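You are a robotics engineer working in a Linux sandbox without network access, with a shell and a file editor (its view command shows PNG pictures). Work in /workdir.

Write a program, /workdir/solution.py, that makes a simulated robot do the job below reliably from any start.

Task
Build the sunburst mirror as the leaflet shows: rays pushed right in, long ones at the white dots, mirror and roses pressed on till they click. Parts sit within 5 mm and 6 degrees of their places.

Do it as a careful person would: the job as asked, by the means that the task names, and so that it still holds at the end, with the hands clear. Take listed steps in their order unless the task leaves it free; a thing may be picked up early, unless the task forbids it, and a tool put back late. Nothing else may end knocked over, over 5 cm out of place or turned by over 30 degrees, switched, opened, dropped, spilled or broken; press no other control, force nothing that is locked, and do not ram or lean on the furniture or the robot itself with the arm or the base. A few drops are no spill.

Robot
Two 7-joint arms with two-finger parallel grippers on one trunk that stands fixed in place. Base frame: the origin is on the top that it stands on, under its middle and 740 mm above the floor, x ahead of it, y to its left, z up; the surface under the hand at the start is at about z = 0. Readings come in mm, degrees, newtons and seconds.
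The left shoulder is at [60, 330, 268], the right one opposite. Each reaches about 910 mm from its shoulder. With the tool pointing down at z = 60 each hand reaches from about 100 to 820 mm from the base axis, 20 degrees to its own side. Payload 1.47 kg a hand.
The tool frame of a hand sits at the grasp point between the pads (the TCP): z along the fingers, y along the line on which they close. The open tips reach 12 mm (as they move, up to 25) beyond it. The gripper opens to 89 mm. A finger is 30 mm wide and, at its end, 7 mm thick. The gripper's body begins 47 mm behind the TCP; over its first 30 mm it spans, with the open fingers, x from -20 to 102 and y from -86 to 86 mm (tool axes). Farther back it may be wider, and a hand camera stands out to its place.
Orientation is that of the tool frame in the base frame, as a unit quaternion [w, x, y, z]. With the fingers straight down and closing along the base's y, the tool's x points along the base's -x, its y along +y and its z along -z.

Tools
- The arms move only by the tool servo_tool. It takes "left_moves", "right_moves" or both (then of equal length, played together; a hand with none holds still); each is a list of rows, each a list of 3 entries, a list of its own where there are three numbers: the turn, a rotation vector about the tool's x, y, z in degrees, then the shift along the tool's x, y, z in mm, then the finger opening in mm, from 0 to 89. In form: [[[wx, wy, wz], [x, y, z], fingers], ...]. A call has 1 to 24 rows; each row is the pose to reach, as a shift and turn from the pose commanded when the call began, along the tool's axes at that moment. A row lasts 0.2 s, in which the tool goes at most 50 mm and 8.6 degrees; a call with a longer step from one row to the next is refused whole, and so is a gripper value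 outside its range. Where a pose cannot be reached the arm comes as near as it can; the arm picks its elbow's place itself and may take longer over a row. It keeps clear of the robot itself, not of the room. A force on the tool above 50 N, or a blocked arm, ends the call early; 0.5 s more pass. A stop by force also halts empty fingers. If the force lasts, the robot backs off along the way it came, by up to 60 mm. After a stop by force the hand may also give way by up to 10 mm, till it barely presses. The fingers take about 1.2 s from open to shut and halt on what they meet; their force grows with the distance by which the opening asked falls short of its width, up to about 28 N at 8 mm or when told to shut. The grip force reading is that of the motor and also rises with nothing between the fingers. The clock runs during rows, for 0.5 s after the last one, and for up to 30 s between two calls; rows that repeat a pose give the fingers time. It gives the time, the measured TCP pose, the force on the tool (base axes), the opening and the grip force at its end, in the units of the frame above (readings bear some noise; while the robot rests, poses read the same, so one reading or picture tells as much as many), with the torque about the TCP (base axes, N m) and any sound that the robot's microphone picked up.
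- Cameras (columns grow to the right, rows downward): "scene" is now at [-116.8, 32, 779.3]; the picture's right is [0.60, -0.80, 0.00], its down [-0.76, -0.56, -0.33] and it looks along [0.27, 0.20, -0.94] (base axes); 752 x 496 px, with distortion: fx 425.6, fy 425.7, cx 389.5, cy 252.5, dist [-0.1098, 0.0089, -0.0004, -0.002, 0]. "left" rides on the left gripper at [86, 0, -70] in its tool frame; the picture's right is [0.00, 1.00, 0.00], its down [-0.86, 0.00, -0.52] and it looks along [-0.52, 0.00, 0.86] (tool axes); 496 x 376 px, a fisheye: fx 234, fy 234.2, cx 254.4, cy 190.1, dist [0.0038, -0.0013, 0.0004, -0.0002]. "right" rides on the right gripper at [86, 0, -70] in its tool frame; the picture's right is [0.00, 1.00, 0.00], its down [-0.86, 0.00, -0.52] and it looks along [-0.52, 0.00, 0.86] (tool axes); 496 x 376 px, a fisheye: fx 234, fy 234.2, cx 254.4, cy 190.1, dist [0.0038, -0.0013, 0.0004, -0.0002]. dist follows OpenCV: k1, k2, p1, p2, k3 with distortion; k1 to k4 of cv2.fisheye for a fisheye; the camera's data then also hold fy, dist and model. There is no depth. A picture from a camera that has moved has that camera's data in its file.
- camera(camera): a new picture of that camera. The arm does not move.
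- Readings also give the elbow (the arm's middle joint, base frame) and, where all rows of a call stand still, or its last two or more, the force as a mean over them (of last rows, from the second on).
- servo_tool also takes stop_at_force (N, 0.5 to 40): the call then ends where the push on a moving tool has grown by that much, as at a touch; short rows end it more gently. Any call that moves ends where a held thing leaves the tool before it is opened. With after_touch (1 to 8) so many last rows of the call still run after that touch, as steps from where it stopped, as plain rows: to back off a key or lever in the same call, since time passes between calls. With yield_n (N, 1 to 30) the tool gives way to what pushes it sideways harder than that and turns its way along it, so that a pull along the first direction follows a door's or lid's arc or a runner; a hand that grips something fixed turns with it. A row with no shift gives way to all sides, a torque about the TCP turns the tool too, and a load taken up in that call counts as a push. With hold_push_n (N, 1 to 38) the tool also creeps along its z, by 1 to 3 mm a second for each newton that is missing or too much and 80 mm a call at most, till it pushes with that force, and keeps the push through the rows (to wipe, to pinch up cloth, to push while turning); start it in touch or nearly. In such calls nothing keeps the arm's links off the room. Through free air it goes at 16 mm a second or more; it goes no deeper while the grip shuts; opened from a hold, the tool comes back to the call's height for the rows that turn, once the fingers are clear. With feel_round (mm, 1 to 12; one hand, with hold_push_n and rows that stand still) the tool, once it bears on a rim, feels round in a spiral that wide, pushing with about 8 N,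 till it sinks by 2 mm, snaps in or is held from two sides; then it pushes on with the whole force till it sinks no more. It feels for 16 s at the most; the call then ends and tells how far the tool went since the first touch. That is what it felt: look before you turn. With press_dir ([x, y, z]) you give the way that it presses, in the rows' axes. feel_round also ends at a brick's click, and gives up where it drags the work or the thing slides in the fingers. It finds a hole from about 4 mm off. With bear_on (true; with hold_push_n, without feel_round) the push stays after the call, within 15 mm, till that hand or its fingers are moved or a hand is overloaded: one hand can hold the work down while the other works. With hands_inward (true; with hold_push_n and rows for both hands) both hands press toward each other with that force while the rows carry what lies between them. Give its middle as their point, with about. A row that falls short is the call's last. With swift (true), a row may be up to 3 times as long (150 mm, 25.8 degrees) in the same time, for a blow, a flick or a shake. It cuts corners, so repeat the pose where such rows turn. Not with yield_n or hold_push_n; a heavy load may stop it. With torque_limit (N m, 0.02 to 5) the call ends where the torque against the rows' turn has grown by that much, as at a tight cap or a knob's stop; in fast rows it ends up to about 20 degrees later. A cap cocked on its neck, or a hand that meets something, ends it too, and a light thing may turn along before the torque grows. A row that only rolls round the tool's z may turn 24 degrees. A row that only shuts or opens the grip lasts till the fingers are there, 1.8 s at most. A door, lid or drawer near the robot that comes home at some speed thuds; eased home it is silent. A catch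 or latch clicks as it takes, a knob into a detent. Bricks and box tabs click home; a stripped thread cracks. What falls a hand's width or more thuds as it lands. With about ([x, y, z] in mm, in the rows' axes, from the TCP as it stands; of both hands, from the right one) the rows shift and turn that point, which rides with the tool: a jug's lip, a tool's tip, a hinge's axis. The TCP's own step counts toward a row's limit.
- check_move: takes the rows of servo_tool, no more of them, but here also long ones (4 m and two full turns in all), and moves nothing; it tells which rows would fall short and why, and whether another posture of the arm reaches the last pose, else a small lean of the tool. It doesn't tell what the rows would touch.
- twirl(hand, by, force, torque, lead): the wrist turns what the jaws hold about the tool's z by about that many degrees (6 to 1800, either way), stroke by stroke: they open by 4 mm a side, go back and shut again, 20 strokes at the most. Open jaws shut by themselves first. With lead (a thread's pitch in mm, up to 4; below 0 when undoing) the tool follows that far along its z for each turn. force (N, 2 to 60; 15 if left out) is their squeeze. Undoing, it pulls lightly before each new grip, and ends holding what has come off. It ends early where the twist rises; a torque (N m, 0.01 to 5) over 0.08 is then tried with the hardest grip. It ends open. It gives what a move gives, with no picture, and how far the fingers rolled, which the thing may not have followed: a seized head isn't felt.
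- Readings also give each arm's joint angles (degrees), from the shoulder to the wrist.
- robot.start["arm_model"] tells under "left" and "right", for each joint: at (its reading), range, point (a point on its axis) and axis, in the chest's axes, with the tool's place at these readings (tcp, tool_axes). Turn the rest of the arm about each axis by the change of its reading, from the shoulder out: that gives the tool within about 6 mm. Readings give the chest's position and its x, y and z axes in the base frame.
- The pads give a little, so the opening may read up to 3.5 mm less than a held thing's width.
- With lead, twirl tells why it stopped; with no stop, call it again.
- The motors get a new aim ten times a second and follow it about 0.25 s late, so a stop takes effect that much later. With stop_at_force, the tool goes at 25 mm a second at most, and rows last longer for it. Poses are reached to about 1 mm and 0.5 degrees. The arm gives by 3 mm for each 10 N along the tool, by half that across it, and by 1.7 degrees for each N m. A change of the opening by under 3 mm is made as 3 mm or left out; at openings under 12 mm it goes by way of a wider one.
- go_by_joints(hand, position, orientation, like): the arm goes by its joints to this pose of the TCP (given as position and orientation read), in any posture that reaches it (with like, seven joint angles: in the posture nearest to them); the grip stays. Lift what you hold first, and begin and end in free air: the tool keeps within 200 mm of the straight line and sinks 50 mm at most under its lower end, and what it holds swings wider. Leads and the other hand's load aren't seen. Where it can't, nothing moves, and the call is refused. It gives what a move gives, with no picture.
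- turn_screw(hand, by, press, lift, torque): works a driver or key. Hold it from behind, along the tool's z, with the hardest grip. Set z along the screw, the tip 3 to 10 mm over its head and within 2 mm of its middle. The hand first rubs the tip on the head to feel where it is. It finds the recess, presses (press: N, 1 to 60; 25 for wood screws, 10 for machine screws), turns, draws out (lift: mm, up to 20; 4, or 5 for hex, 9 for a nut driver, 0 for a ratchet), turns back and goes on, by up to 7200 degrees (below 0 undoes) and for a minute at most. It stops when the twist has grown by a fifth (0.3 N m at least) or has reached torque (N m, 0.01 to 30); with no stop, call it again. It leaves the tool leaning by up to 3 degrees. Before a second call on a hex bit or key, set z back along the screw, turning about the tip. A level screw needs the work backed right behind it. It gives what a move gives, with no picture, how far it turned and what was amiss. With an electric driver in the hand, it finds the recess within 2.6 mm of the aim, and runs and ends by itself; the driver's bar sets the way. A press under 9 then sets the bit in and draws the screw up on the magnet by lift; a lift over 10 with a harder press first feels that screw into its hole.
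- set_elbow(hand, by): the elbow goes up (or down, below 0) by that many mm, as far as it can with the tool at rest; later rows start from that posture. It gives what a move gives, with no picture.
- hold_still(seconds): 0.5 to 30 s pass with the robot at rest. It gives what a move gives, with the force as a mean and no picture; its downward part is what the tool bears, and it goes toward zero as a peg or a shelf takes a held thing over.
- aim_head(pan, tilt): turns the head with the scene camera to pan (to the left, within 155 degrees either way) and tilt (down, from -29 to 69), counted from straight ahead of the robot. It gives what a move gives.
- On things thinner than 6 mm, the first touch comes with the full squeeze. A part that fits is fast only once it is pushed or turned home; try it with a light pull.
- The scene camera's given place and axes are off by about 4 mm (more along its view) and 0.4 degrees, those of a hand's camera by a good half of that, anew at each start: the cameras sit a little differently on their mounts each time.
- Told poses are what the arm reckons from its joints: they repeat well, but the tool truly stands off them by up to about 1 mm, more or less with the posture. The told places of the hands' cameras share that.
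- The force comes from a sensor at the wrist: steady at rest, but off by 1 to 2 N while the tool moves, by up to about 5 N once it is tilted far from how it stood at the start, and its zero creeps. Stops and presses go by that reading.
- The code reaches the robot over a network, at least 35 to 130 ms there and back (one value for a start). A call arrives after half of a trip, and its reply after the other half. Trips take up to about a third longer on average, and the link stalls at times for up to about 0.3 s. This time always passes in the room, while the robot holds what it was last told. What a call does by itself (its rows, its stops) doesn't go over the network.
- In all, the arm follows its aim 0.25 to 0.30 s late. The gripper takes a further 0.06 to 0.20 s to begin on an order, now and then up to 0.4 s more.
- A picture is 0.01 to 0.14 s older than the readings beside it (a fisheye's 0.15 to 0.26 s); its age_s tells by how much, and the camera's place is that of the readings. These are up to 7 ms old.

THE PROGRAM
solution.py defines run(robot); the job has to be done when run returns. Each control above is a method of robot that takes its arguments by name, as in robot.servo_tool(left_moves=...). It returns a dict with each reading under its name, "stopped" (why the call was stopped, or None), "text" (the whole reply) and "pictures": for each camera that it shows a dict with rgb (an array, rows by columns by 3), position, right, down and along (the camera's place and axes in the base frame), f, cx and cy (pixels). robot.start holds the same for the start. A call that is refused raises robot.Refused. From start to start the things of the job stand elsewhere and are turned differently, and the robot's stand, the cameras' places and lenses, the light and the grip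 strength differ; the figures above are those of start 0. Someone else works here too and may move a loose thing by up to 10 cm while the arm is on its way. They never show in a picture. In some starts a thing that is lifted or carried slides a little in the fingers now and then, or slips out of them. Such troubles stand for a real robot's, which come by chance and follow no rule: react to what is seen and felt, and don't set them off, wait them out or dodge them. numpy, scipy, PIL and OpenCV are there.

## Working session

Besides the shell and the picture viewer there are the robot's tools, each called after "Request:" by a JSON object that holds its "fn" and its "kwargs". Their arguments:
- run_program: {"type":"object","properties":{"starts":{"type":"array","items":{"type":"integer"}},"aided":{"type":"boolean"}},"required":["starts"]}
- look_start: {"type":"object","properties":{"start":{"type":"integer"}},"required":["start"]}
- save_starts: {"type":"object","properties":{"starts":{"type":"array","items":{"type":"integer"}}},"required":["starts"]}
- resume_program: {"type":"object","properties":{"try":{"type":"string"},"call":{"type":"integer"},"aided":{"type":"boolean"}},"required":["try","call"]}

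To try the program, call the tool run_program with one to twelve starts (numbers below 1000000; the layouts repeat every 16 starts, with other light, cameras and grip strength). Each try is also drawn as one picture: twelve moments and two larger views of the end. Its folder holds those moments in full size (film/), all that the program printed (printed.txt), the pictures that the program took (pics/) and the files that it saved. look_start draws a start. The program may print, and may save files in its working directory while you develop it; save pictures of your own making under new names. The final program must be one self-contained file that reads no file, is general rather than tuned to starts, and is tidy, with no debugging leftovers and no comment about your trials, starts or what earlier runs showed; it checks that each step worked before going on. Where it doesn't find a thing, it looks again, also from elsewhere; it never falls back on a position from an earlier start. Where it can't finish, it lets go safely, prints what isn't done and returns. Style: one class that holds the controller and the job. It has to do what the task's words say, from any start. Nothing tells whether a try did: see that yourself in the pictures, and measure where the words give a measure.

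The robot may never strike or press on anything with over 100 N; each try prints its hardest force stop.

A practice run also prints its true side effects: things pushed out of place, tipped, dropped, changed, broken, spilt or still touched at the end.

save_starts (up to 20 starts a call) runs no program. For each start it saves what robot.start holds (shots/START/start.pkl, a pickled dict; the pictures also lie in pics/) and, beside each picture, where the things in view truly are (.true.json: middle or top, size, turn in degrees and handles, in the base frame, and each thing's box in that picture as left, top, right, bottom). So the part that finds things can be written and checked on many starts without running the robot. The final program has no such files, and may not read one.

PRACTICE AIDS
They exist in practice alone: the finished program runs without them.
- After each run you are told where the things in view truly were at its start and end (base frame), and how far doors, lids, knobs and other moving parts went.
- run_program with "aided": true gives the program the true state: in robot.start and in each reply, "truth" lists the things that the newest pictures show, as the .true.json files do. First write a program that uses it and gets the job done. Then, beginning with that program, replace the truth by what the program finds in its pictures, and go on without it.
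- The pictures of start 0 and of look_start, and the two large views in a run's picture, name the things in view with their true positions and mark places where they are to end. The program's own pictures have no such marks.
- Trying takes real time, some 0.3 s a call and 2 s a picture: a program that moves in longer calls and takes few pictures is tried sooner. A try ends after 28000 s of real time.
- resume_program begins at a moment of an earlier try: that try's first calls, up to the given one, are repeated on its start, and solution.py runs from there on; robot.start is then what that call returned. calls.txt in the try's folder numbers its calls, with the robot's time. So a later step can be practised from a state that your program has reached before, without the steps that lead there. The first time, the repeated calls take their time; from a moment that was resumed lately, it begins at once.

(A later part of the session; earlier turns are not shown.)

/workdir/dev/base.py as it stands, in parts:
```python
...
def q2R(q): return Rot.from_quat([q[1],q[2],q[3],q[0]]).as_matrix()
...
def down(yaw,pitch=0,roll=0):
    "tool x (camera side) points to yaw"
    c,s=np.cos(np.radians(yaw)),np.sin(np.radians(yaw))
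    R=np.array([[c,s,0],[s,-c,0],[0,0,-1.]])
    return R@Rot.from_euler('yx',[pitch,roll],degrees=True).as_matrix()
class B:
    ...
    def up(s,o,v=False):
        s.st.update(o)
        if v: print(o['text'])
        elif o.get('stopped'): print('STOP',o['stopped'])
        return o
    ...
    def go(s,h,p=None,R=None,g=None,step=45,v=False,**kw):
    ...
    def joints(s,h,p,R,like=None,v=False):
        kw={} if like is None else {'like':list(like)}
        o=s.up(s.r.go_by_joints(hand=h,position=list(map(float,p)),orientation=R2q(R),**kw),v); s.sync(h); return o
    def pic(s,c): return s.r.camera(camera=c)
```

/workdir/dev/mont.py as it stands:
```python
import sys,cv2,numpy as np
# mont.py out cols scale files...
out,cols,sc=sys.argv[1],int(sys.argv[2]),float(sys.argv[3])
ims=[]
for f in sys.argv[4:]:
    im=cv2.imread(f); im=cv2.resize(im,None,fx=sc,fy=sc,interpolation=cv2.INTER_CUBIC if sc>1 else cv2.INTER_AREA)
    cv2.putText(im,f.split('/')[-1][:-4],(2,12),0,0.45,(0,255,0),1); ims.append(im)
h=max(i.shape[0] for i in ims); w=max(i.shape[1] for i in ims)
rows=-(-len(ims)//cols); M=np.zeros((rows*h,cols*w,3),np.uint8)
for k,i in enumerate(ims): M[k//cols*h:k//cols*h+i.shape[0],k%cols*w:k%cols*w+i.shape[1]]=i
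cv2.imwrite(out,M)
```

View /workdir/pics/a.png

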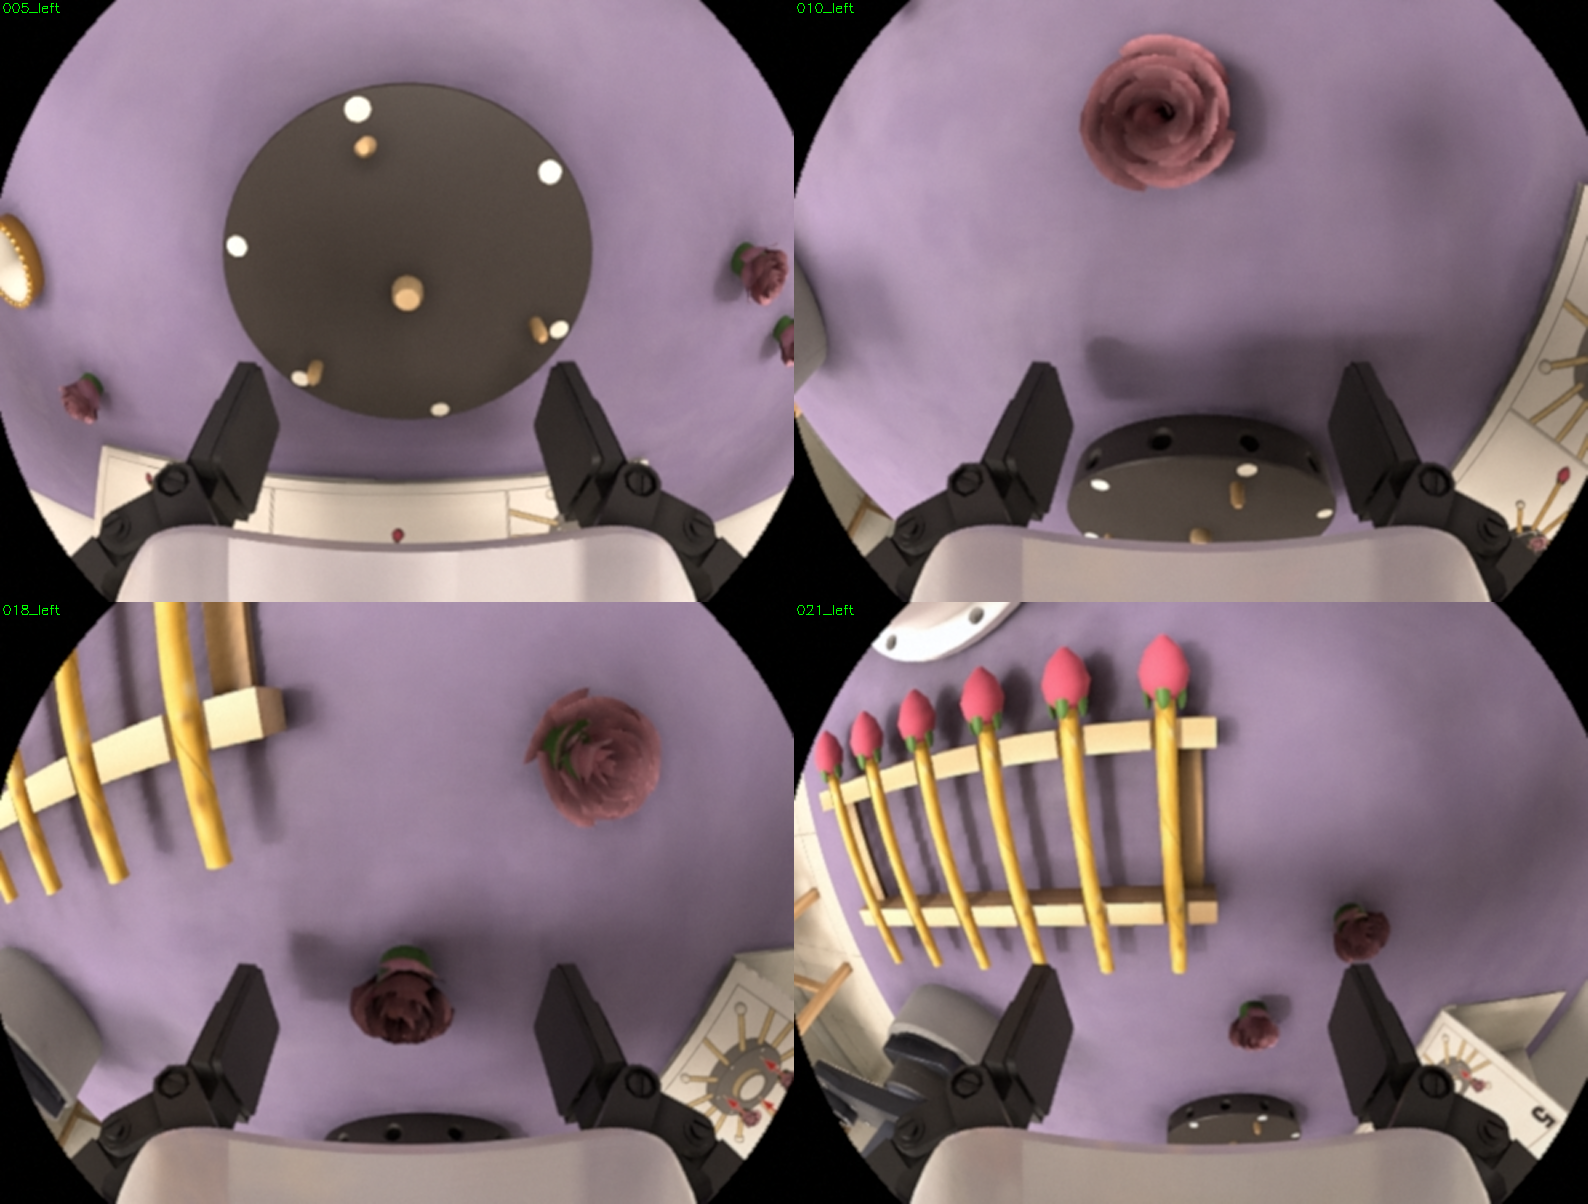

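```bash
cd /workdir; cat > dev/cam.py <<'E'
import numpy as np, cv2, json
class Cam:
    def __init__(s,d):
        s.p=np.array(d['position'],float); R=np.array([d['right'],d['down'],d['along']],float).T
        u,_,vt=np.linalg.svd(R); s.R=u@vt
        s.K=np.array([[d['f'],0,d['cx']],[0,d.get('fy',d['f']),d['cy']],[0,0,1.]]); s.d=np.array(d['dist'],float); s.fish=d['model']=='fisheye'
        s.rgb=d.get('rgb')
    def proj(s,P):
        P=np.asarray(P,float); c=(P-s.p)@s.R; x,y,z=c[...,0],c[...,1],c[...,2]
        if s.fish:
            r=np.hypot(x,y)+1e-12; t=np.arctan2(r,z); k=s.d; t2=t*t
            m=t*(1+t2*(k[0]+t2*(k[1]+t2*(k[2]+t2*k[3]))))/r; a,b=x*m,y*m
        else:
            z=np.maximum(z,1e-6); x,y=x/z,y/z; r2=x*x+y*y; k=s.d; m=1+r2*(k[0]+r2*(k[1]+r2*k[4]))
            a=x*m+2*k[2]*x*y+k[3]*(r2+2*x*x); b=y*m+k[2]*(r2+2*y*y)+2*k[3]*x*y
        return np.stack([s.K[0,0]*a+s.K[0,2],s.K[1,1]*b+s.K[1,2]],-1)
    def ray(s,uv):
        uv=np.asarray(uv,float); f=cv2.fisheye.undistortPoints if s.fish else cv2.undistortPoints
        n=f(uv.reshape(-1,1,2),s.K,s.d).reshape(-1,2); d=np.c_[n,np.ones(len(n))]@s.R.T
        return (d/np.linalg.norm(d,axis=1)[:,None]).reshape(uv.shape[:-1]+(3,))
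    def at(s,uv,z):
        d=s.ray(uv); return s.p+d*((z-s.p[2])/d[...,2:])
    def top(s,x0,x1,y0,y1,z,res):
        X,Y=np.meshgrid(np.arange(x1,x0,-res),np.arange(y1,y0,-res),indexing='ij')
        uv=s.proj(np.stack([X,Y,X*0+z],-1)).astype(np.float32)
        return cv2.remap(s.rgb,uv[...,0],uv[...,1],cv2.INTER_CUBIC)
def load(f):
    d=json.load(open(f+'.json')); d['rgb']=cv2.imread(f+'.png')[...,::-1].copy(); return Cam(d)
def tri(obs):
    A=np.zeros((3,3));b=np.zeros(3)
    for c,uv in obs:
        d=c.ray(uv);M=np.eye(3)-np.outer(d,d);A+=M;b+=M@c.p
    return np.linalg.solve(A,b)
E
cat > dev/t1.py <<'E'
from cam import *
ims=[]
for s in range(16):
    c=load(f'../shots/{s}/pics/000_scene'); im=c.top(-330,600,-900,900,0,2.4)[...,::-1].copy()
    px=lambda x,y:(int((900-y)/2.4),int((600-x)/2.4))
    for f in('scene','left','right'):
      for t in json.load(open(f'../shots/{s}/pics/000_{f}.true.json'))['things']:
        x,y,_=t['centre']
        if 'ray' in t['name']:
            a=np.radians(t['yaw']);L=t['size'][0]/2
            cv2.line(im,px(x-L*np.cos(a),y-L*np.sin(a)),px(x+L*np.cos(a),y+L*np.sin(a)),(0,255,255),1)
        else: cv2.circle(im,px(x,y),int(t['size'][0]/4.8),(0,255,0),1)
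        if 'hub' in t['name']: cv2.circle(im,px(x,y),int(207/2.4),(0,0,255),1)
    for y in(330,-330): cv2.circle(im,px(60,y),int(63/2.4),(255,0,0),1)
    cv2.circle(im,px(0,0),3,(255,0,0),1)
    cv2.putText(im,str(s),(5,20),0,.7,(0,255,0),2); ims.append(im)
for k in range(2): cv2.imwrite(f'../pics/m{k}.png',np.vstack([np.hstack(ims[8*k+2*i:8*k+2*i+2]) for i in range(4)]))
E
cd dev; python3 t1.py; cd ..; P=runs/002_start3/pics; python3 dev/mont.py pics/a.png 2 1.0 $P/027_scene.png $P/029_scene.png $P/012_left.png $P/032_left.png
```

```text
(no output)
```

View /workdir/pics/m0.png

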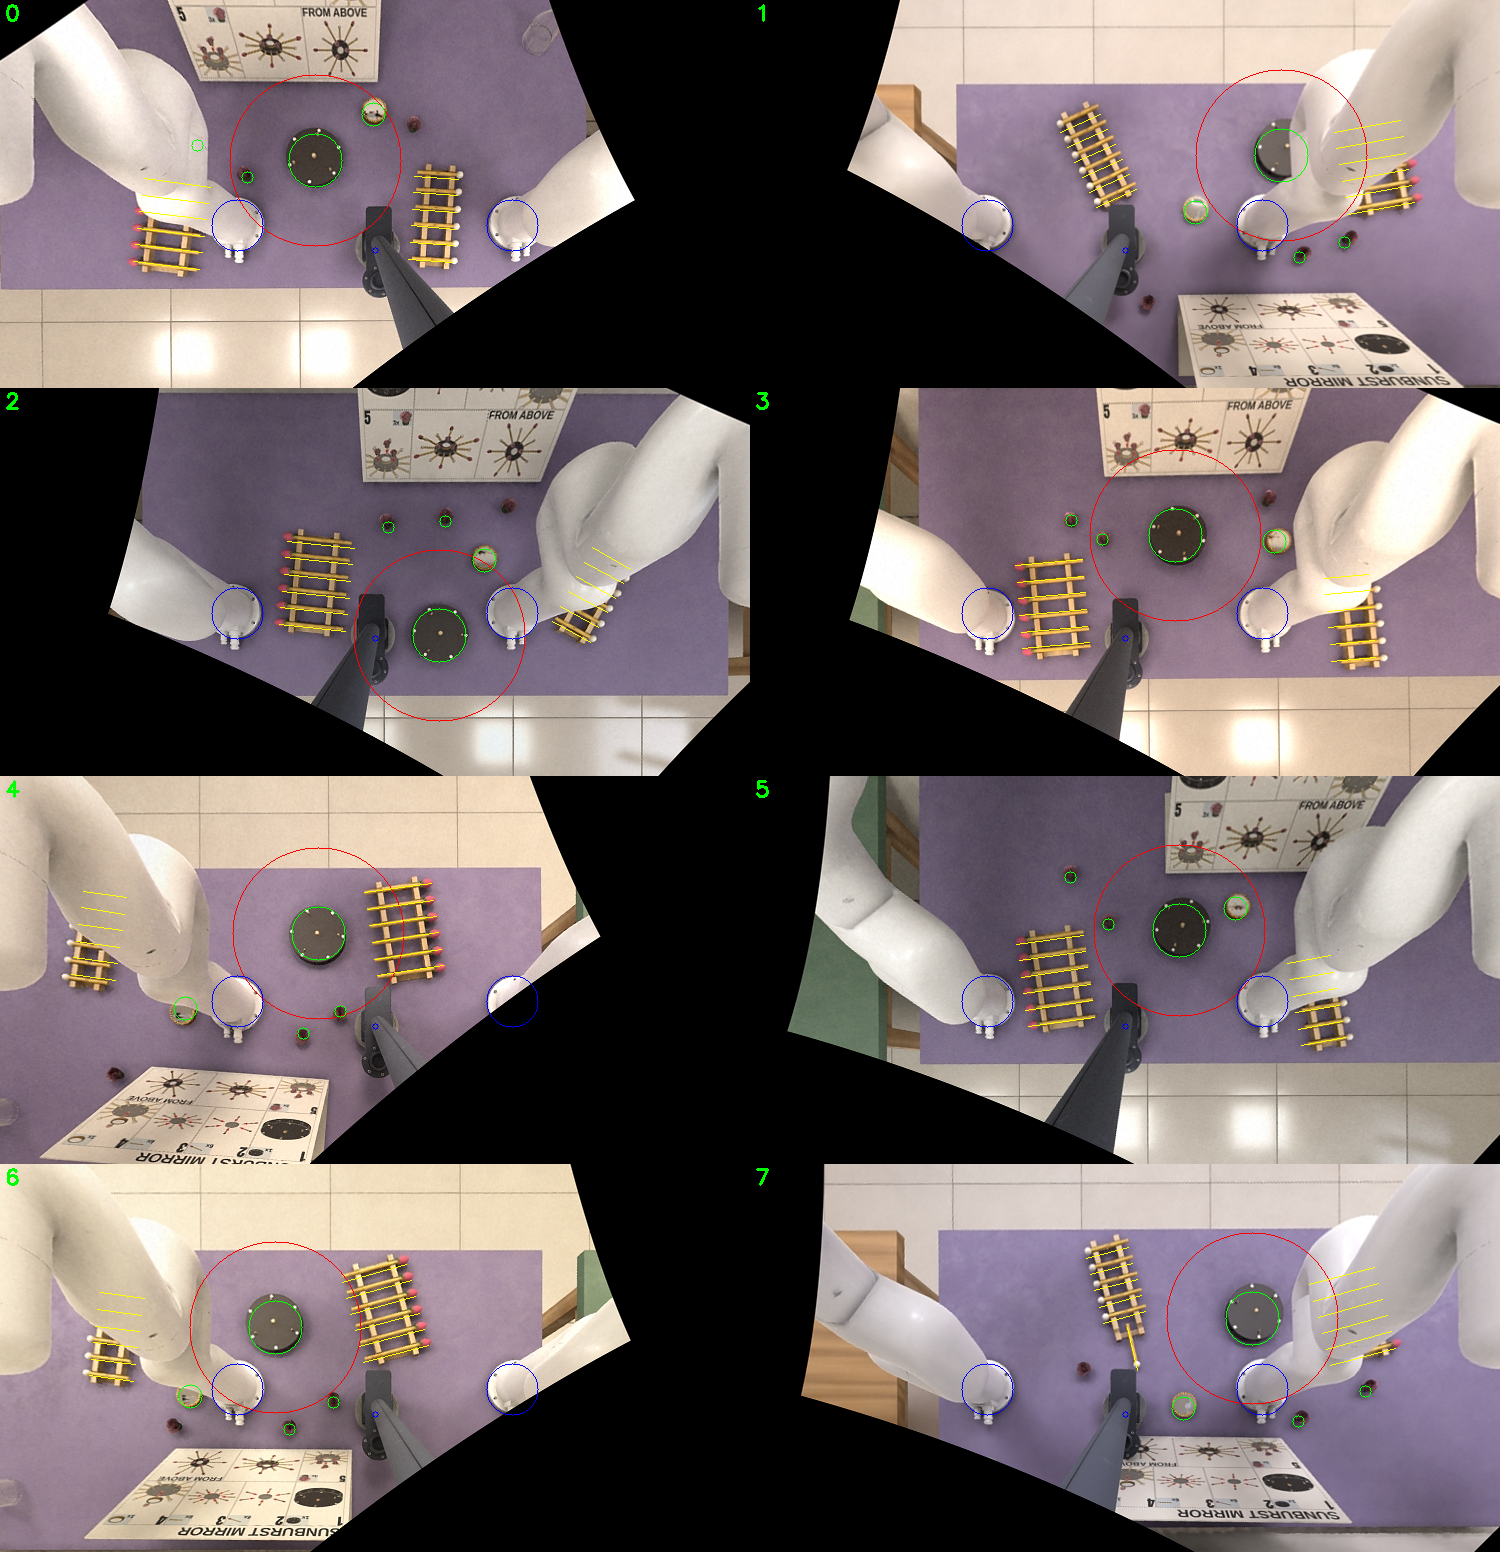

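View /workdir/pics/m1.png

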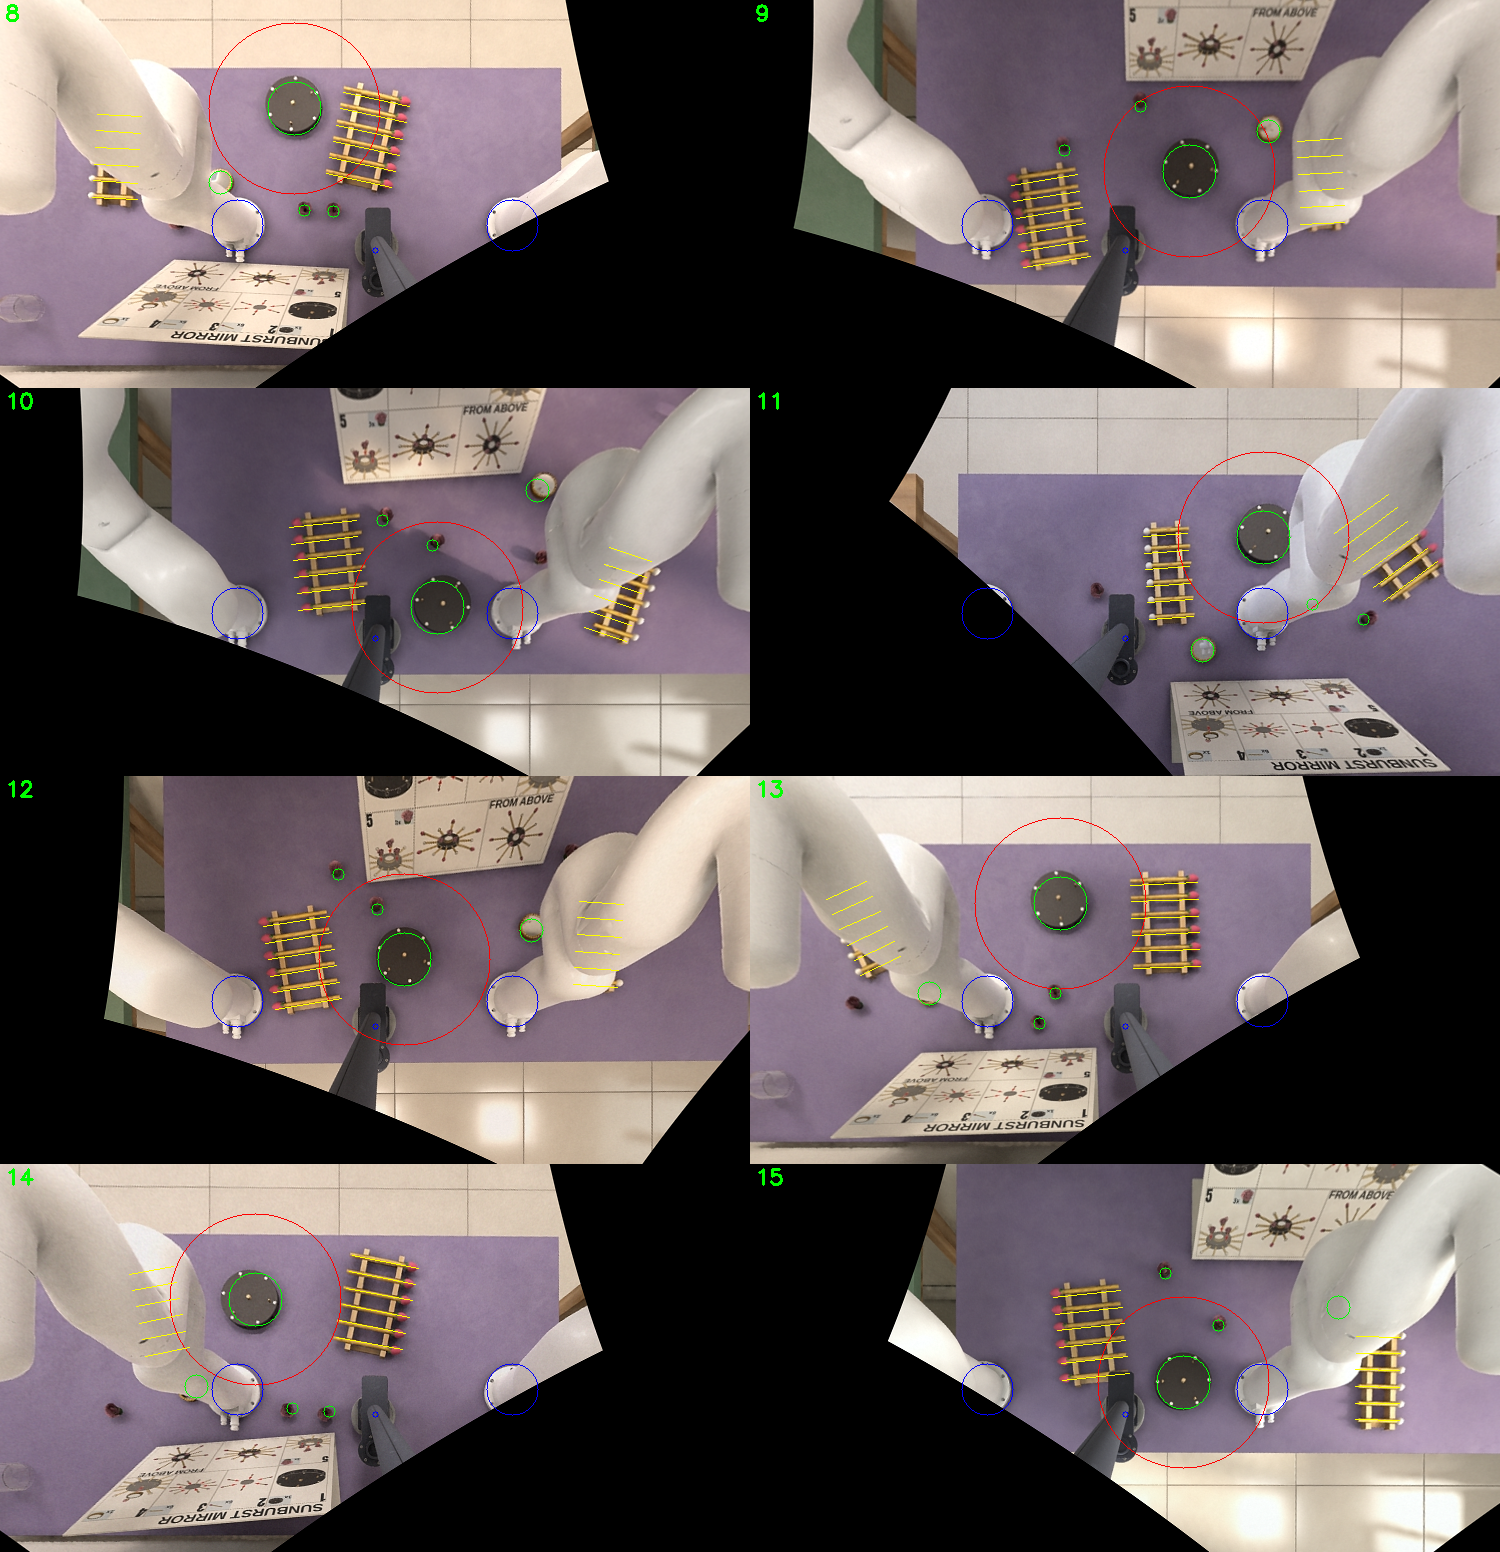

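View /workdir/pics/a.png

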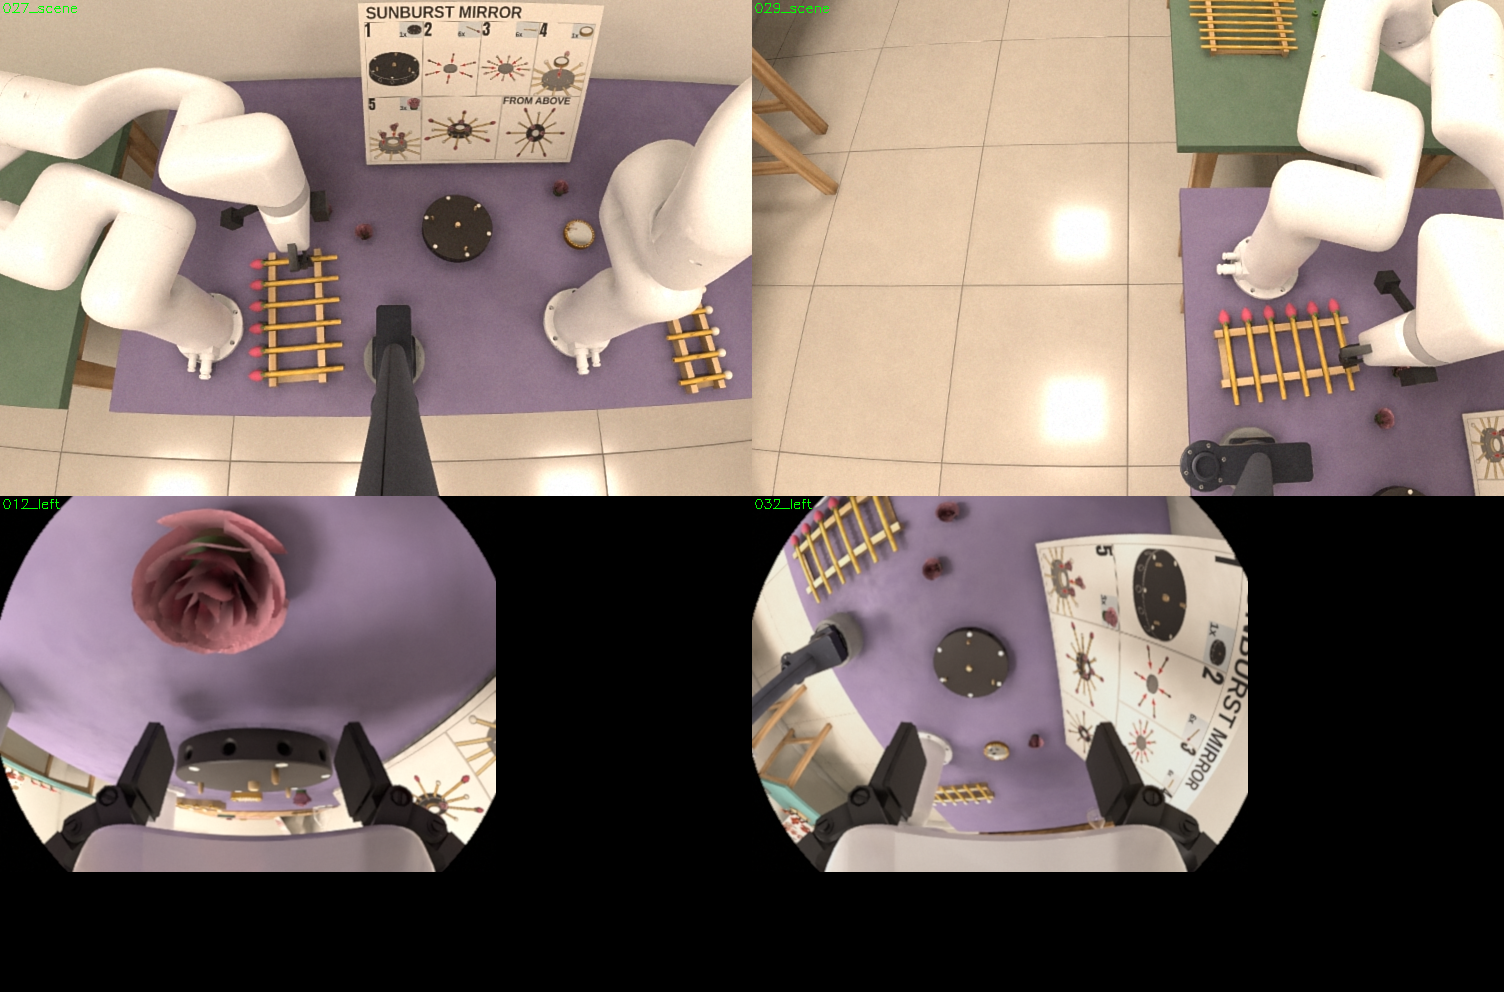

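```bash
cd /workdir/dev; cat > t2.py <<'E'
from cam import *
np.set_printoptions(precision=1,suppress=True)
P='../runs/002_start3/pics/'
c3,c5,c10,c12,c18,c21=[load(P+f'{k:03d}_left') for k in(3,5,10,12,18,21)]
def dots(c):
    m=(c.rgb.min(2)>200).astype(np.uint8); n,l,st,ce=cv2.connectedComponentsWithStats(m)
    p=c.at(ce[1:],24); return [ce[i+1] for i in range(n-1) if 50<np.linalg.norm(p[i,:2]-[245,-122])<64]
for u in dots(c5):
    p=c5.at(u,24); v=min(dots(c3),key=lambda v:np.linalg.norm(c3.at(v,24)-p)); q=tri([(c5,u),(c3,v)]); print(q,np.linalg.norm(q[:2]-[245,-122]),p)
ims=[]
for c in(c10,c12):
    A,Z=np.meshgrid(np.radians(np.arange(40,150,0.125)),np.arange(35,-8,-0.144))
    uv=c.proj(np.stack([245+66*np.cos(A),-122+66*np.sin(A),Z],-1)).astype(np.float32)
    im=cv2.remap(c.rgb,uv[...,0],uv[...,1],cv2.INTER_CUBIC); im=(255*(im/255)**.5).astype(np.uint8)
    for z in(0,5,10,15,20,25): cv2.line(im,(0,int((35-z)/.144)),(30,int((35-z)/.144)),(0,255,0),1); cv2.line(im,(380,int((35-z)/.144)),(400,int((35-z)/.144)),(0,255,0),1)
    ims.append(im)
t=c21.top(110,220,75,295,18,.25); ims.append(t)
t=c5.top(170,320,-232,-12,24,.25); ims.append(t)
cv2.imwrite('../pics/a.png',np.vstack(ims)[...,::-1])
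E
python3 t2.py; python3 - <<'E'
import json
for t in json.load(open('/workdir/shots/7/pics/000_scene.true.json'))['things']:
    if 'short' in t['name']: print(t)
import glob
for f in glob.glob('/workdir/shots/*/pics/*scene.true.json'):
    for t in json.load(open(f))['things']:
        if t['tilt']: print(f,t)
E
```

```text
[ 185.5 -136.7   19.5] 61.312576666958705 [ 185.5 -135.9   24. ]
[202.5 -79.5  21.3] 60.077602974935374 [201.9 -80.3  24. ]
[ 226.9 -180.5   19.5] 61.24996658073071 [ 225.3 -178.    24. ]
[260.6 -65.3  20.7] 58.82749128196354 [258.3 -66.7  24. ]
[ 285.5 -167.9   19.3] 61.20647094120278 [ 281.  -166.7   24. ]
{'name': 'short pearl ray', 'centre': [386.0, 42.0, 18.0], 'size': [106.0, 16.0, 16.0], 'yaw': 105.0, 'tilt': 0, 'foot_top_z': [10.0, 26.0], 'box': [250, 202, 290, 231]}
{'name': 'short pearl ray', 'centre': [348.0, 32.0, 18.0], 'size': [106.0, 16.0, 16.0], 'yaw': 105.0, 'tilt': 0, 'foot_top_z': [10.0, 26.0], 'box': [260, 214, 300, 243]}
{'name': 'short pearl ray', 'centre': [309.0, 21.0, 18.0], 'size': [106.0, 16.0, 16.0], 'yaw': 105.0, 'tilt': 0, 'foot_top_z': [10.0, 26.0], 'box': [269, 226, 310, 257]}
{'name': 'short pearl ray', 'centre': [270.0, 11.0, 18.0], 'size': [106.0, 16.0, 16.0], 'yaw': 105.0, 'tilt': 0, 'foot_top_z': [10.0, 26.0], 'box': [279, 238, 320, 270]}
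{'name': 'short pearl ray', 'centre': [232.0, 1.0, 18.0], 'size': [106.0, 16.0, 16.0], 'yaw': 105.0, 'tilt': 0, 'foot_top_z': [10.0, 26.0], 'box': [289, 250, 331, 283]}
{'name': 'short pearl ray', 'centre': [155.0, -18.0, 9.0], 'size': [106.0, 16.0, 16.0], 'yaw': -167.0, 'tilt': 1, 'foot_top_z': [0.0, 17.0], 'box': [316, 275, 349, 316]}
/workdir/shots/7/pics/000_scene.true.json {'name': 'short pearl ray', 'centre': [155.0, -18.0, 9.0], 'size': [106.0, 16.0, 16.0], 'yaw': -167.0, 'tilt': 1, 'foot_top_z': [0.0, 17.0], 'box': [316, 275, 349, 316]}
```

View /workdir/pics/a.png

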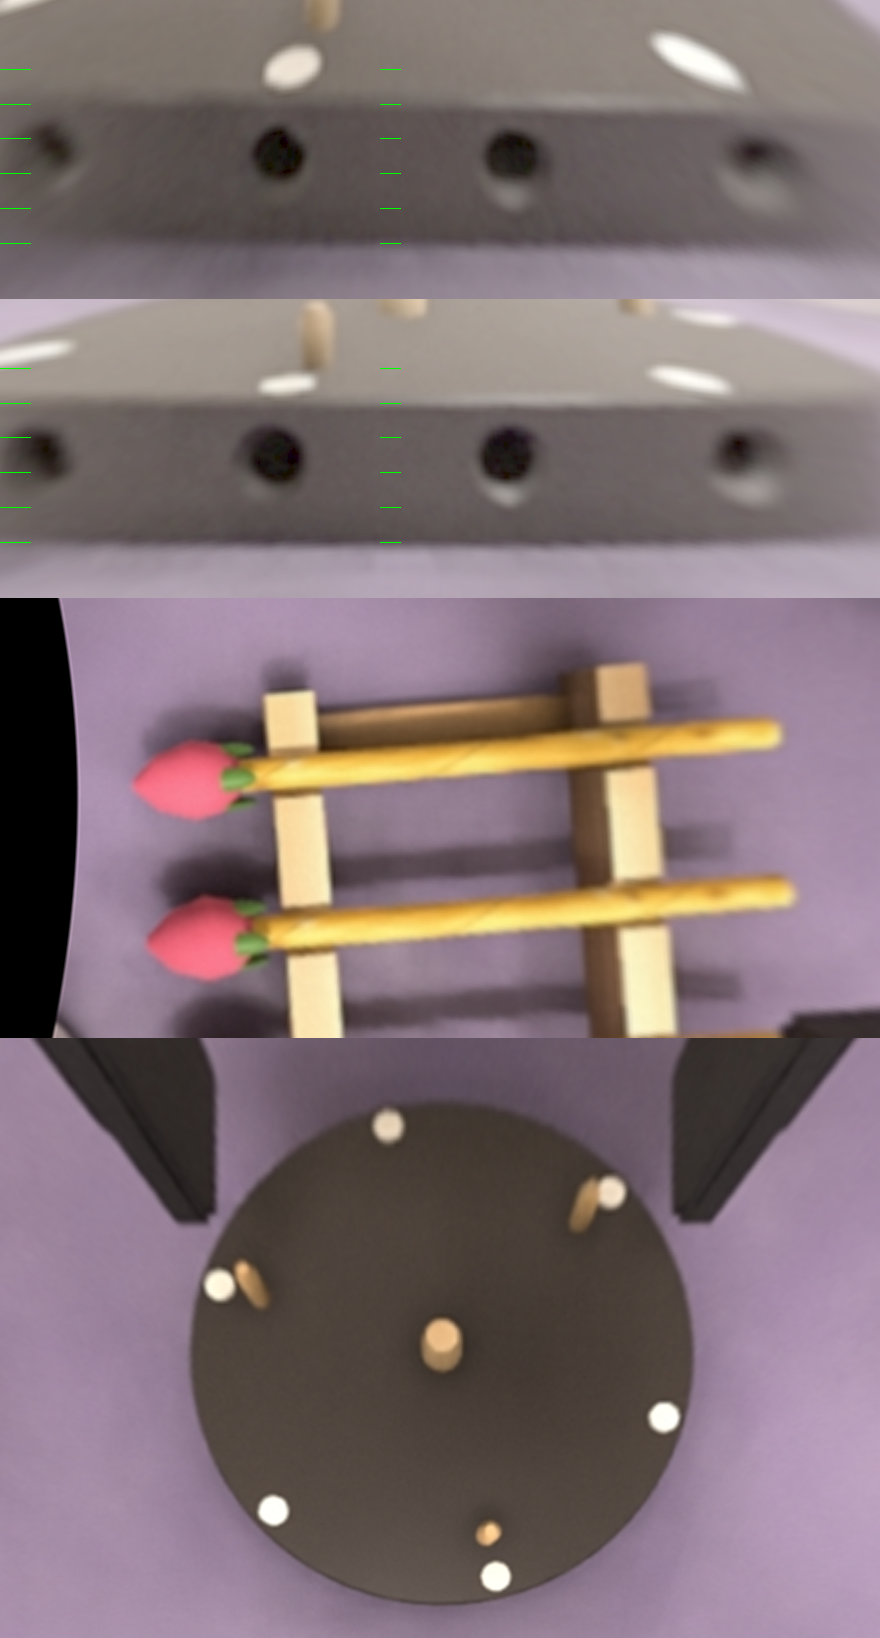

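```bash
cd /workdir; cat > dev/kin.py <<'E'
import numpy as np
LO=np.array([-175,-116,-175,-3,-175,-95,-175.]);HI=np.array([175,118,175,181,175,178,175.])
SH={'left':np.array([60,330,268.]),'right':np.array([60,-330,268.])}
SG={'left':np.array([-1,1,-1,1,-1,1,-1.]),'right':np.ones(7)}
def rz(a):
    c,s=np.cos(a),np.sin(a);o=c*0
    return np.stack([c,-s,o,s,c,o,o,o,o+1],-1).reshape(np.shape(a)+(3,3))
def ry(a):
    c,s=np.cos(a),np.sin(a);o=c*0
    return np.stack([c,o,s,o,o+1,o,-s,o,c],-1).reshape(np.shape(a)+(3,3))
OFF=np.array([[0,0,0],[0,0,0],[0,0,293],[52.5,0,0],[-77.5,0,342.5],[0,0,0],[-76,0,97.]])
def fk(h,q):
    q=np.radians(np.atleast_2d(q)*SG[h]);n=len(q);R=np.tile(np.eye(3),(n,1,1));p=np.tile(SH[h],(n,1));Ps=[];Rs=[]
    for j in range(7):
        p=p+R@OFF[j];R=R@(ry if j%2 else rz)(q[:,j]);Ps.append(p);Rs.append(R)
    Ps[-1]=p+150*R[:,:,2];Rs[-1]=R*[-1,-1,1]
    return np.stack(Ps,1),np.stack(Rs,1)
def ik(h,p,R,q7=np.arange(-170,171,5.)):
    q7=np.radians(q7);R6=(R*[-1,-1,1])@rz(-q7);W=p-150*R[:,2]-R6@OFF[6]
    v=np.einsum('nji,nj->ni',R6,SH[h]-W);d2=(v*v).sum(1)
    a,b=np.hypot(52.5,293),np.hypot(77.5,342.5)
    with np.errstate(invalid='ignore'):
        q4=np.arccos((d2-a*a-b*b)/(2*a*b))+np.arctan2(52.5,293)+np.arctan2(77.5,342.5)
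        u=ry(-q4)@np.array([-52.5,0,-293])-OFF[4]
        out=[]
        for s in(1,-1):
            q6=np.arctan2(-v[:,0],v[:,2])+s*np.arccos(u[:,2]/np.hypot(v[:,0],v[:,2]))
            w=np.einsum('nij,nj->ni',ry(q6),v);q5=-np.arctan2(w[:,1]*np.sign(u[:,0]),w[:,0]*np.sign(u[:,0]))
            M=R6@ry(-q6)@rz(-q5)@ry(-q4)
            for t in(1,-1):
                out.append(np.stack([np.arctan2(t*M[:,1,2],t*M[:,0,2]),t*np.arccos(M[:,2,2]),np.arctan2(t*M[:,2,1],-t*M[:,2,0]),q4,q5,q6,q7],1))
        q=(np.degrees(np.concatenate(out))*SG[h]+178)%360-178
        return q[((q>LO)&(q<HI)).all(1)]
E
cd dev; python3 - <<'E'
from kin import *; from base import *
np.set_printoptions(precision=2,suppress=True)
for s in (0,1,5,13):
  st=pickle.load(open(f'../shots/{s}/start.pkl','rb'))
  for h in('left','right'):
    q=np.array(st[h+'_joint angles']);P,R=fk(h,q);print(P[0,-1]-st[h+'_position'],Rot.from_matrix(R[0,-1].T@q2R(st[h+'_orientation'])).as_rotvec(degrees=True))
    Q=ik(h,P[0,-1],R[0,-1],q[6:]*SG[h][6]);print(np.abs(Q-q).max(1))
for t in json.load(open('../shots/13/pics/000_scene.true.json'))['things']: print(t['name'],t['centre'],t['yaw'])
E
cd ..; cat > dev/e2.py <<'E'
def best(b,h,p,R):
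    Q=ik(h,np.array(p,float),R);c=np.abs(Q[:,2])+np.abs(Q[:,4])+.3*np.abs(Q[:,0]);return b.joints(h,p,R,Q[c.argmin()].tolist()),Q[c.argmin()]
def sh(b,h,t=''):
    s=b.st;print(t,s['t'],s[h+'_position'],'F',s[h+'_ft_force'],'M',s[h+'_moment'],'g',s[h+'_grip_width'],s[h+'_grip_force'],[l for l in s['text'].split('\n') if not l.startswith(('left_','right_','t:','chest','head')) and 'allow' not in l])
def tr(b,n):
    return [(t['centre'],t['yaw'],t['tilt']) for t in b.st['truth'] if n in t['name']]
def run(robot):
    b=B(robot)
    hub=[t for t in robot.start['truth'] if 'hub' in t['name']][0];c=np.array(hub['centre']);c[2]=0
    Z=np.array([0,0,1.])
    o,q=best(b,'right',[400,-150,200],down(-88));print(q,o['text'])
    o,q=best(b,'left',c+[0,120,150],down(90));print(q,o['left_joint angles'],o['t'])
    for g in (89,40,8,0):
        b.go('left',c+[0,120,40],g=g);b.go('left',g=g);b.go('left',c+[0,120,0],step=2,stop_at_force=3);sh(b,'left',f'touch{g}')
        b.go('left',c+[0,120,40],down(90))
    b.go('left',c+[0,120,80],g=30);b.go('left',c+[0,0,80]);b.pic('left')
    b.go('left',c+[0,0,55]);b.go('left',c+[0,0,30],step=2,stop_at_force=3);sh(b,'left','hubtop')
    z=b.st['left_position'][2]+3
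    b.go('left',c+z*Z,down(90));b.go('left',g=0);sh(b,'left','grip');b.pic('left')
    b.go('left',c+(z+15)*Z,step=3);sh(b,'left','lift');b.up(robot.hold_still(seconds=1));sh(b,'left');print(tr(b,'hub'));b.pic('left')
    b.go('left',c+z*Z,step=3);sh(b,'left','down');b.go('left',g=30);b.go('left',c+[0,60,150]);print(tr(b,'hub'))
    ray=[t for t in robot.start['truth'] if 'long' in t['name']];ray=max(ray,key=lambda t:t['centre'][0])
    p=np.array(ray['centre']);R=down(ray['yaw'])
    b.go('right',p+70*Z,R,g=30);b.pic('right');b.go('right',p+18*Z,step=10);b.pic('right');b.go('right',g=0);sh(b,'right','grip');b.pic('right')
    b.go('right',p+70*Z,step=10);sh(b,'right','lift');b.pic('right');print(tr(b,'long'))
E
cat dev/base.py dev/kin.py dev/e2.py > solution.py
```

```text
[-0.07 -0.03  0.25] [-0.   -0.02  0.02]
[0.]
[-0.28  0.02 -0.54] [ 0.04 -0.08 -0.  ]
[  0. 180.]
[-0.51 -0.13 -0.62] [ 0.   -0.05  0.  ]
[0.]
[-0.12  0.19 -0.59] [ 0.11 -0.05 -0.03]
[0.]
[-0.01 -0.03 -0.58] [ 0.   -0.02  0.08]
[  0. 180.]
[ 0.11 -0.09 -0.12] [-0.   -0.04  0.07]
[0.]
[-0.11 -0.01 -0.17] [-0.01 -0.01 -0.01]
[0.]
[ 0.02 -0.24  0.08] [-0.03  0.01 -0.03]
[  0. 180.]
sunburst hub [295.0, 155.0, 16.0] 66.0
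long rosebud ray [341.0, -93.0, 18.0] -88.0
long rosebud ray [301.0, -95.0, 18.0] -88.0
long rosebud ray [261.0, -96.0, 18.0] -88.0
long rosebud ray [221.0, -98.0, 18.0] -88.0
long rosebud ray [181.0, -99.0, 18.0] -88.0
long rosebud ray [141.0, -100.0, 18.0] -88.0
short pearl ray [325.0, 669.0, 18.0] 115.0
short pearl ray [289.0, 653.0, 18.0] 115.0
short pearl ray [253.0, 636.0, 18.0] 115.0
short pearl ray [216.0, 619.0, 18.0] 115.0
short pearl ray [180.0, 602.0, 18.0] 115.0
short pearl ray [144.0, 586.0, 18.0] 115.0
round gilt mirror [79.0, 470.0, 6.0] -155.0
pink paper rose [78.0, 166.0, 15.0] -12.0
pink paper rose [6.0, 205.0, 15.0] 88.0
```

Request:
{"fn": "run_program", "kwargs": {"starts": [13], "aided": true}}

```text
start 13: the program ran to its end; ended at 57 s after 40 calls; force stops 0; side effects: sb long0 is still touched; picture: runs/003_start13/film.png
truly, at the start (base frame, mm): sunburst hub middle [295.0, 155.0, 16.0], turned 66.0 degrees; long rosebud ray middle [341.0, -93.0, 18.0], turned -88.0 degrees; long rosebud ray middle [301.0, -95.0, 18.0], turned -88.0 degrees; long rosebud ray middle [261.0, -96.0, 18.0], turned -88.0 degrees; long rosebud ray middle [221.0, -98.0, 18.0], turned -88.0 degrees; long rosebud ray middle [181.0, -99.0, 18.0], turned -88.0 degrees; long rosebud ray middle [141.0, -100.0, 18.0], turned -88.0 degrees; short pearl ray middle [325.0, 669.0, 18.0], turned 115.0 degrees; short pearl ray middle [289.0, 653.0, 18.0], turned 115.0 degrees; short pearl ray middle [253.0, 636.0, 18.0], turned 115.0 degrees; short pearl ray middle [216.0, 619.0, 18.0], turned 115.0 degrees; short pearl ray middle [180.0, 602.0, 18.0], turned 115.0 degrees; short pearl ray middle [144.0, 586.0, 18.0], turned 115.0 degrees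; round gilt mirror middle [79.0, 470.0, 6.0], turned -155.0 degrees; pink paper rose middle [78.0, 166.0, 15.0], turned -12.0 degrees; pink paper rose middle [6.0, 205.0, 15.0], turned 88.0 degrees
truly, at the end (base frame, mm): sunburst hub middle [295.0, 155.0, 16.0], turned 66.0 degrees; long rosebud ray middle [341.0, -93.0, 70.0], turned -88.0 degrees; long rosebud ray middle [302.0, -95.0, 18.0], turned -88.0 degrees; long rosebud ray middle [262.0, -96.0, 18.0], turned -88.0 degrees; long rosebud ray middle [222.0, -97.0, 18.0], turned -88.0 degrees; long rosebud ray middle [182.0, -99.0, 18.0], turned -88.0 degrees; long rosebud ray middle [142.0, -100.0, 18.0], turned -88.0 degrees; short pearl ray middle [289.0, 653.0, 18.0], turned 115.0 degrees; short pearl ray middle [253.0, 636.0, 18.0], turned 115.0 degrees; short pearl ray middle [216.0, 619.0, 18.0], turned 115.0 degrees; short pearl ray middle [180.0, 602.0, 18.0], turned 115.0 degrees; pink paper rose middle [78.0, 166.0, 15.0], turned -12.0 degrees; pink paper rose middle [6.0, 205.0, 15.0], turned 88.0 degrees; long ray rack middle [242.0, -94.0, 9.0], turned 92.0 degrees; short ray rack middle [235.0, 628.0, 9.0], turned 115.0 degrees
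the tool got"]
STOP stopped in row 10 (left hand): the force on the tool changed by as much as was asked; the commanded pose now lies on the row's line, as far along as the tool got
touch40 20.5 [294.6, 275.1, 24.3] F [0.1, -0.4, 0.1] M [0.05, 0.0, 0.01] g 39.2 0.1 ["stopped in row 10 (left hand): the force on the tool changed by as much as was asked; the commanded pose now lies on the row's line, as far along as the tool got"]
STOP stopped in row 10 (left hand): the force on the tool changed by as much as was asked; the commanded pose now lies on the row's line, as far along as the tool got
touch8 26.0 [295.0, 275.1, 25.0] F [-0.5, -0.6, 1.2] M [0.05, -0.03, 0.01] g 8.8 0.0 ["stopped in row 10 (left hand): the force on the tool changed by as much as was asked; the commanded pose now lies on the row's line, as far along as the tool got"]
STOP stopped in row 10 (left hand): the force on the tool changed by as much as was asked; the commanded pose now lies on the row's line, as far along as the tool got
touch0 31.4 [295.2, 275.1, 24.2] F [-0.1, -0.2, 0.8] M [0.04, 0.0, 0.01] g 0.0 20.9 ["stopped in row 10 (left hand): the force on the tool changed by as much as was asked; the commanded pose now lies on the row's line, as far along as the tool got"]
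STOP stopped in row 6 (left hand): the force on the tool changed by as much as was asked; the commanded pose now lies on the row's line, as far along as the tool got
hubtop 39.5 [295.1, 154.4, 47.5] F [0.0, -0.7, 0.6] M [0.11, 0.0, 0.01] g 30.0 0.1 ["stopped in row 6 (left hand): the force on the tool changed by as much as was asked; the commanded pose now lies on the row's line, as far along as the tool got"]
grip 41.8 [295.1, 156.0, 50.2] F [-0.4, -0.5, -0.1] M [0.05, -0.05, 0.0] g 10.0 25.7 []
lift 43.7 [295.0, 155.6, 65.6] F [-0.3, -0.6, -1.3] M [0.08, -0.04, 0.0] g 10.0 26.0 []
 45.3 [294.9, 155.7, 65.5] F [-0.2, -0.4, -1.6] M [0.06, -0.03, 0.0] g 10.0 26.1 []
[([295.0, 155.0, 32.0], 66.0, 0)]
down 47.3 [294.9, 155.4, 50.0] F [0.0, -0.1, -0.8] M [0.05, 0.01, 0.01] g 10.0 25.9 []
[([295.0, 155.0, 16.0], 66.0, 0)]
grip 54.8 [341.8, -92.9, 35.8] F [0.1, 0.0, 0.5] M [0.02, 0.0, 0.0] g 8.0 25.8 []
lift 56.8 [341.2, -92.7, 88.1] F [0.1, -0.1, 0.5] M [0.02, 0.01, 0.0] g 8.0 25.6 []
[([341.0, -93.0, 70.0], -88.0, 1), ([302.0, -95.0, 18.0], -88.0, 0), ([262.0, -96.0, 18.0], -88.0, 0), ([222.0, -97.0, 18.0], -88.0, 0), ([182.0, -99.0, 18.0], -88.0, 0), ([142.0, -100.0, 18.0], -88.0, 0), ([242.0, -94.0, 9.0], 92.0, 0)]
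```

```bash
cd /workdir; R=runs/003_start13; head -24 $R/printed.txt | cut -c1-250; python3 dev/mont.py pics/a.png 3 1 $(ls $R/pics/*.png | tail -n +5)
```

```text
[ 24.00343737 -14.44452069   3.69687777 136.77009204   1.09088082
  57.6503201  115.        ] t: 5.7
left_position: [68.3, 730.2, 289.2]
left_orientation: [0.0, 0.0, 1.0, 0.0]
left_ft_force: [-0.1, 0.1, 0.0]
left_moment: [-0.01, -0.01, 0.0]
left_grip_width: 88.8
left_grip_force: 0.0
left_joint angles: [-86.8, -15.1, -1.8, 122.5, -0.5, 72.6, 91.6]
left_elbow: [57.1, 304.9, 565.0]
right_position: [400.0, -150.3, 200.2]
right_orientation: [0.001, 0.721, -0.693, -0.001]
right_ft_force: [-0.1, 0.0, 0.3]
right_moment: [0.0, -0.01, 0.0]
right_grip_width: 88.8
right_grip_force: 0.1
right_joint angles: [21.8, -14.4, 5.8, 136.7, 1.7, 57.7, 114.3]
right_elbow: [36.9, -333.0, 565.0]
chest position: [0.1, 0.1, 268.1]
chest axes: [[1.0, 0.0, 0.0], [0.0, 1.0, 0.0], [0.0, 0.0, 1.0]]
head pan, tilt: [34.7, 65.1]
[ 15.75945452 -43.89756422  -2.71564333 166.34683816  -2.23137188
  57.53824573 105.        ] [15.3, -44.2, -2.1, 166.5, -1.9, 57.5, 104.9] 8.6
STOP stopped in row 16 (left hand): the force on the tool changed by as much as was asked; the commanded pose now lies on the row's line, as far along as the tool got
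```

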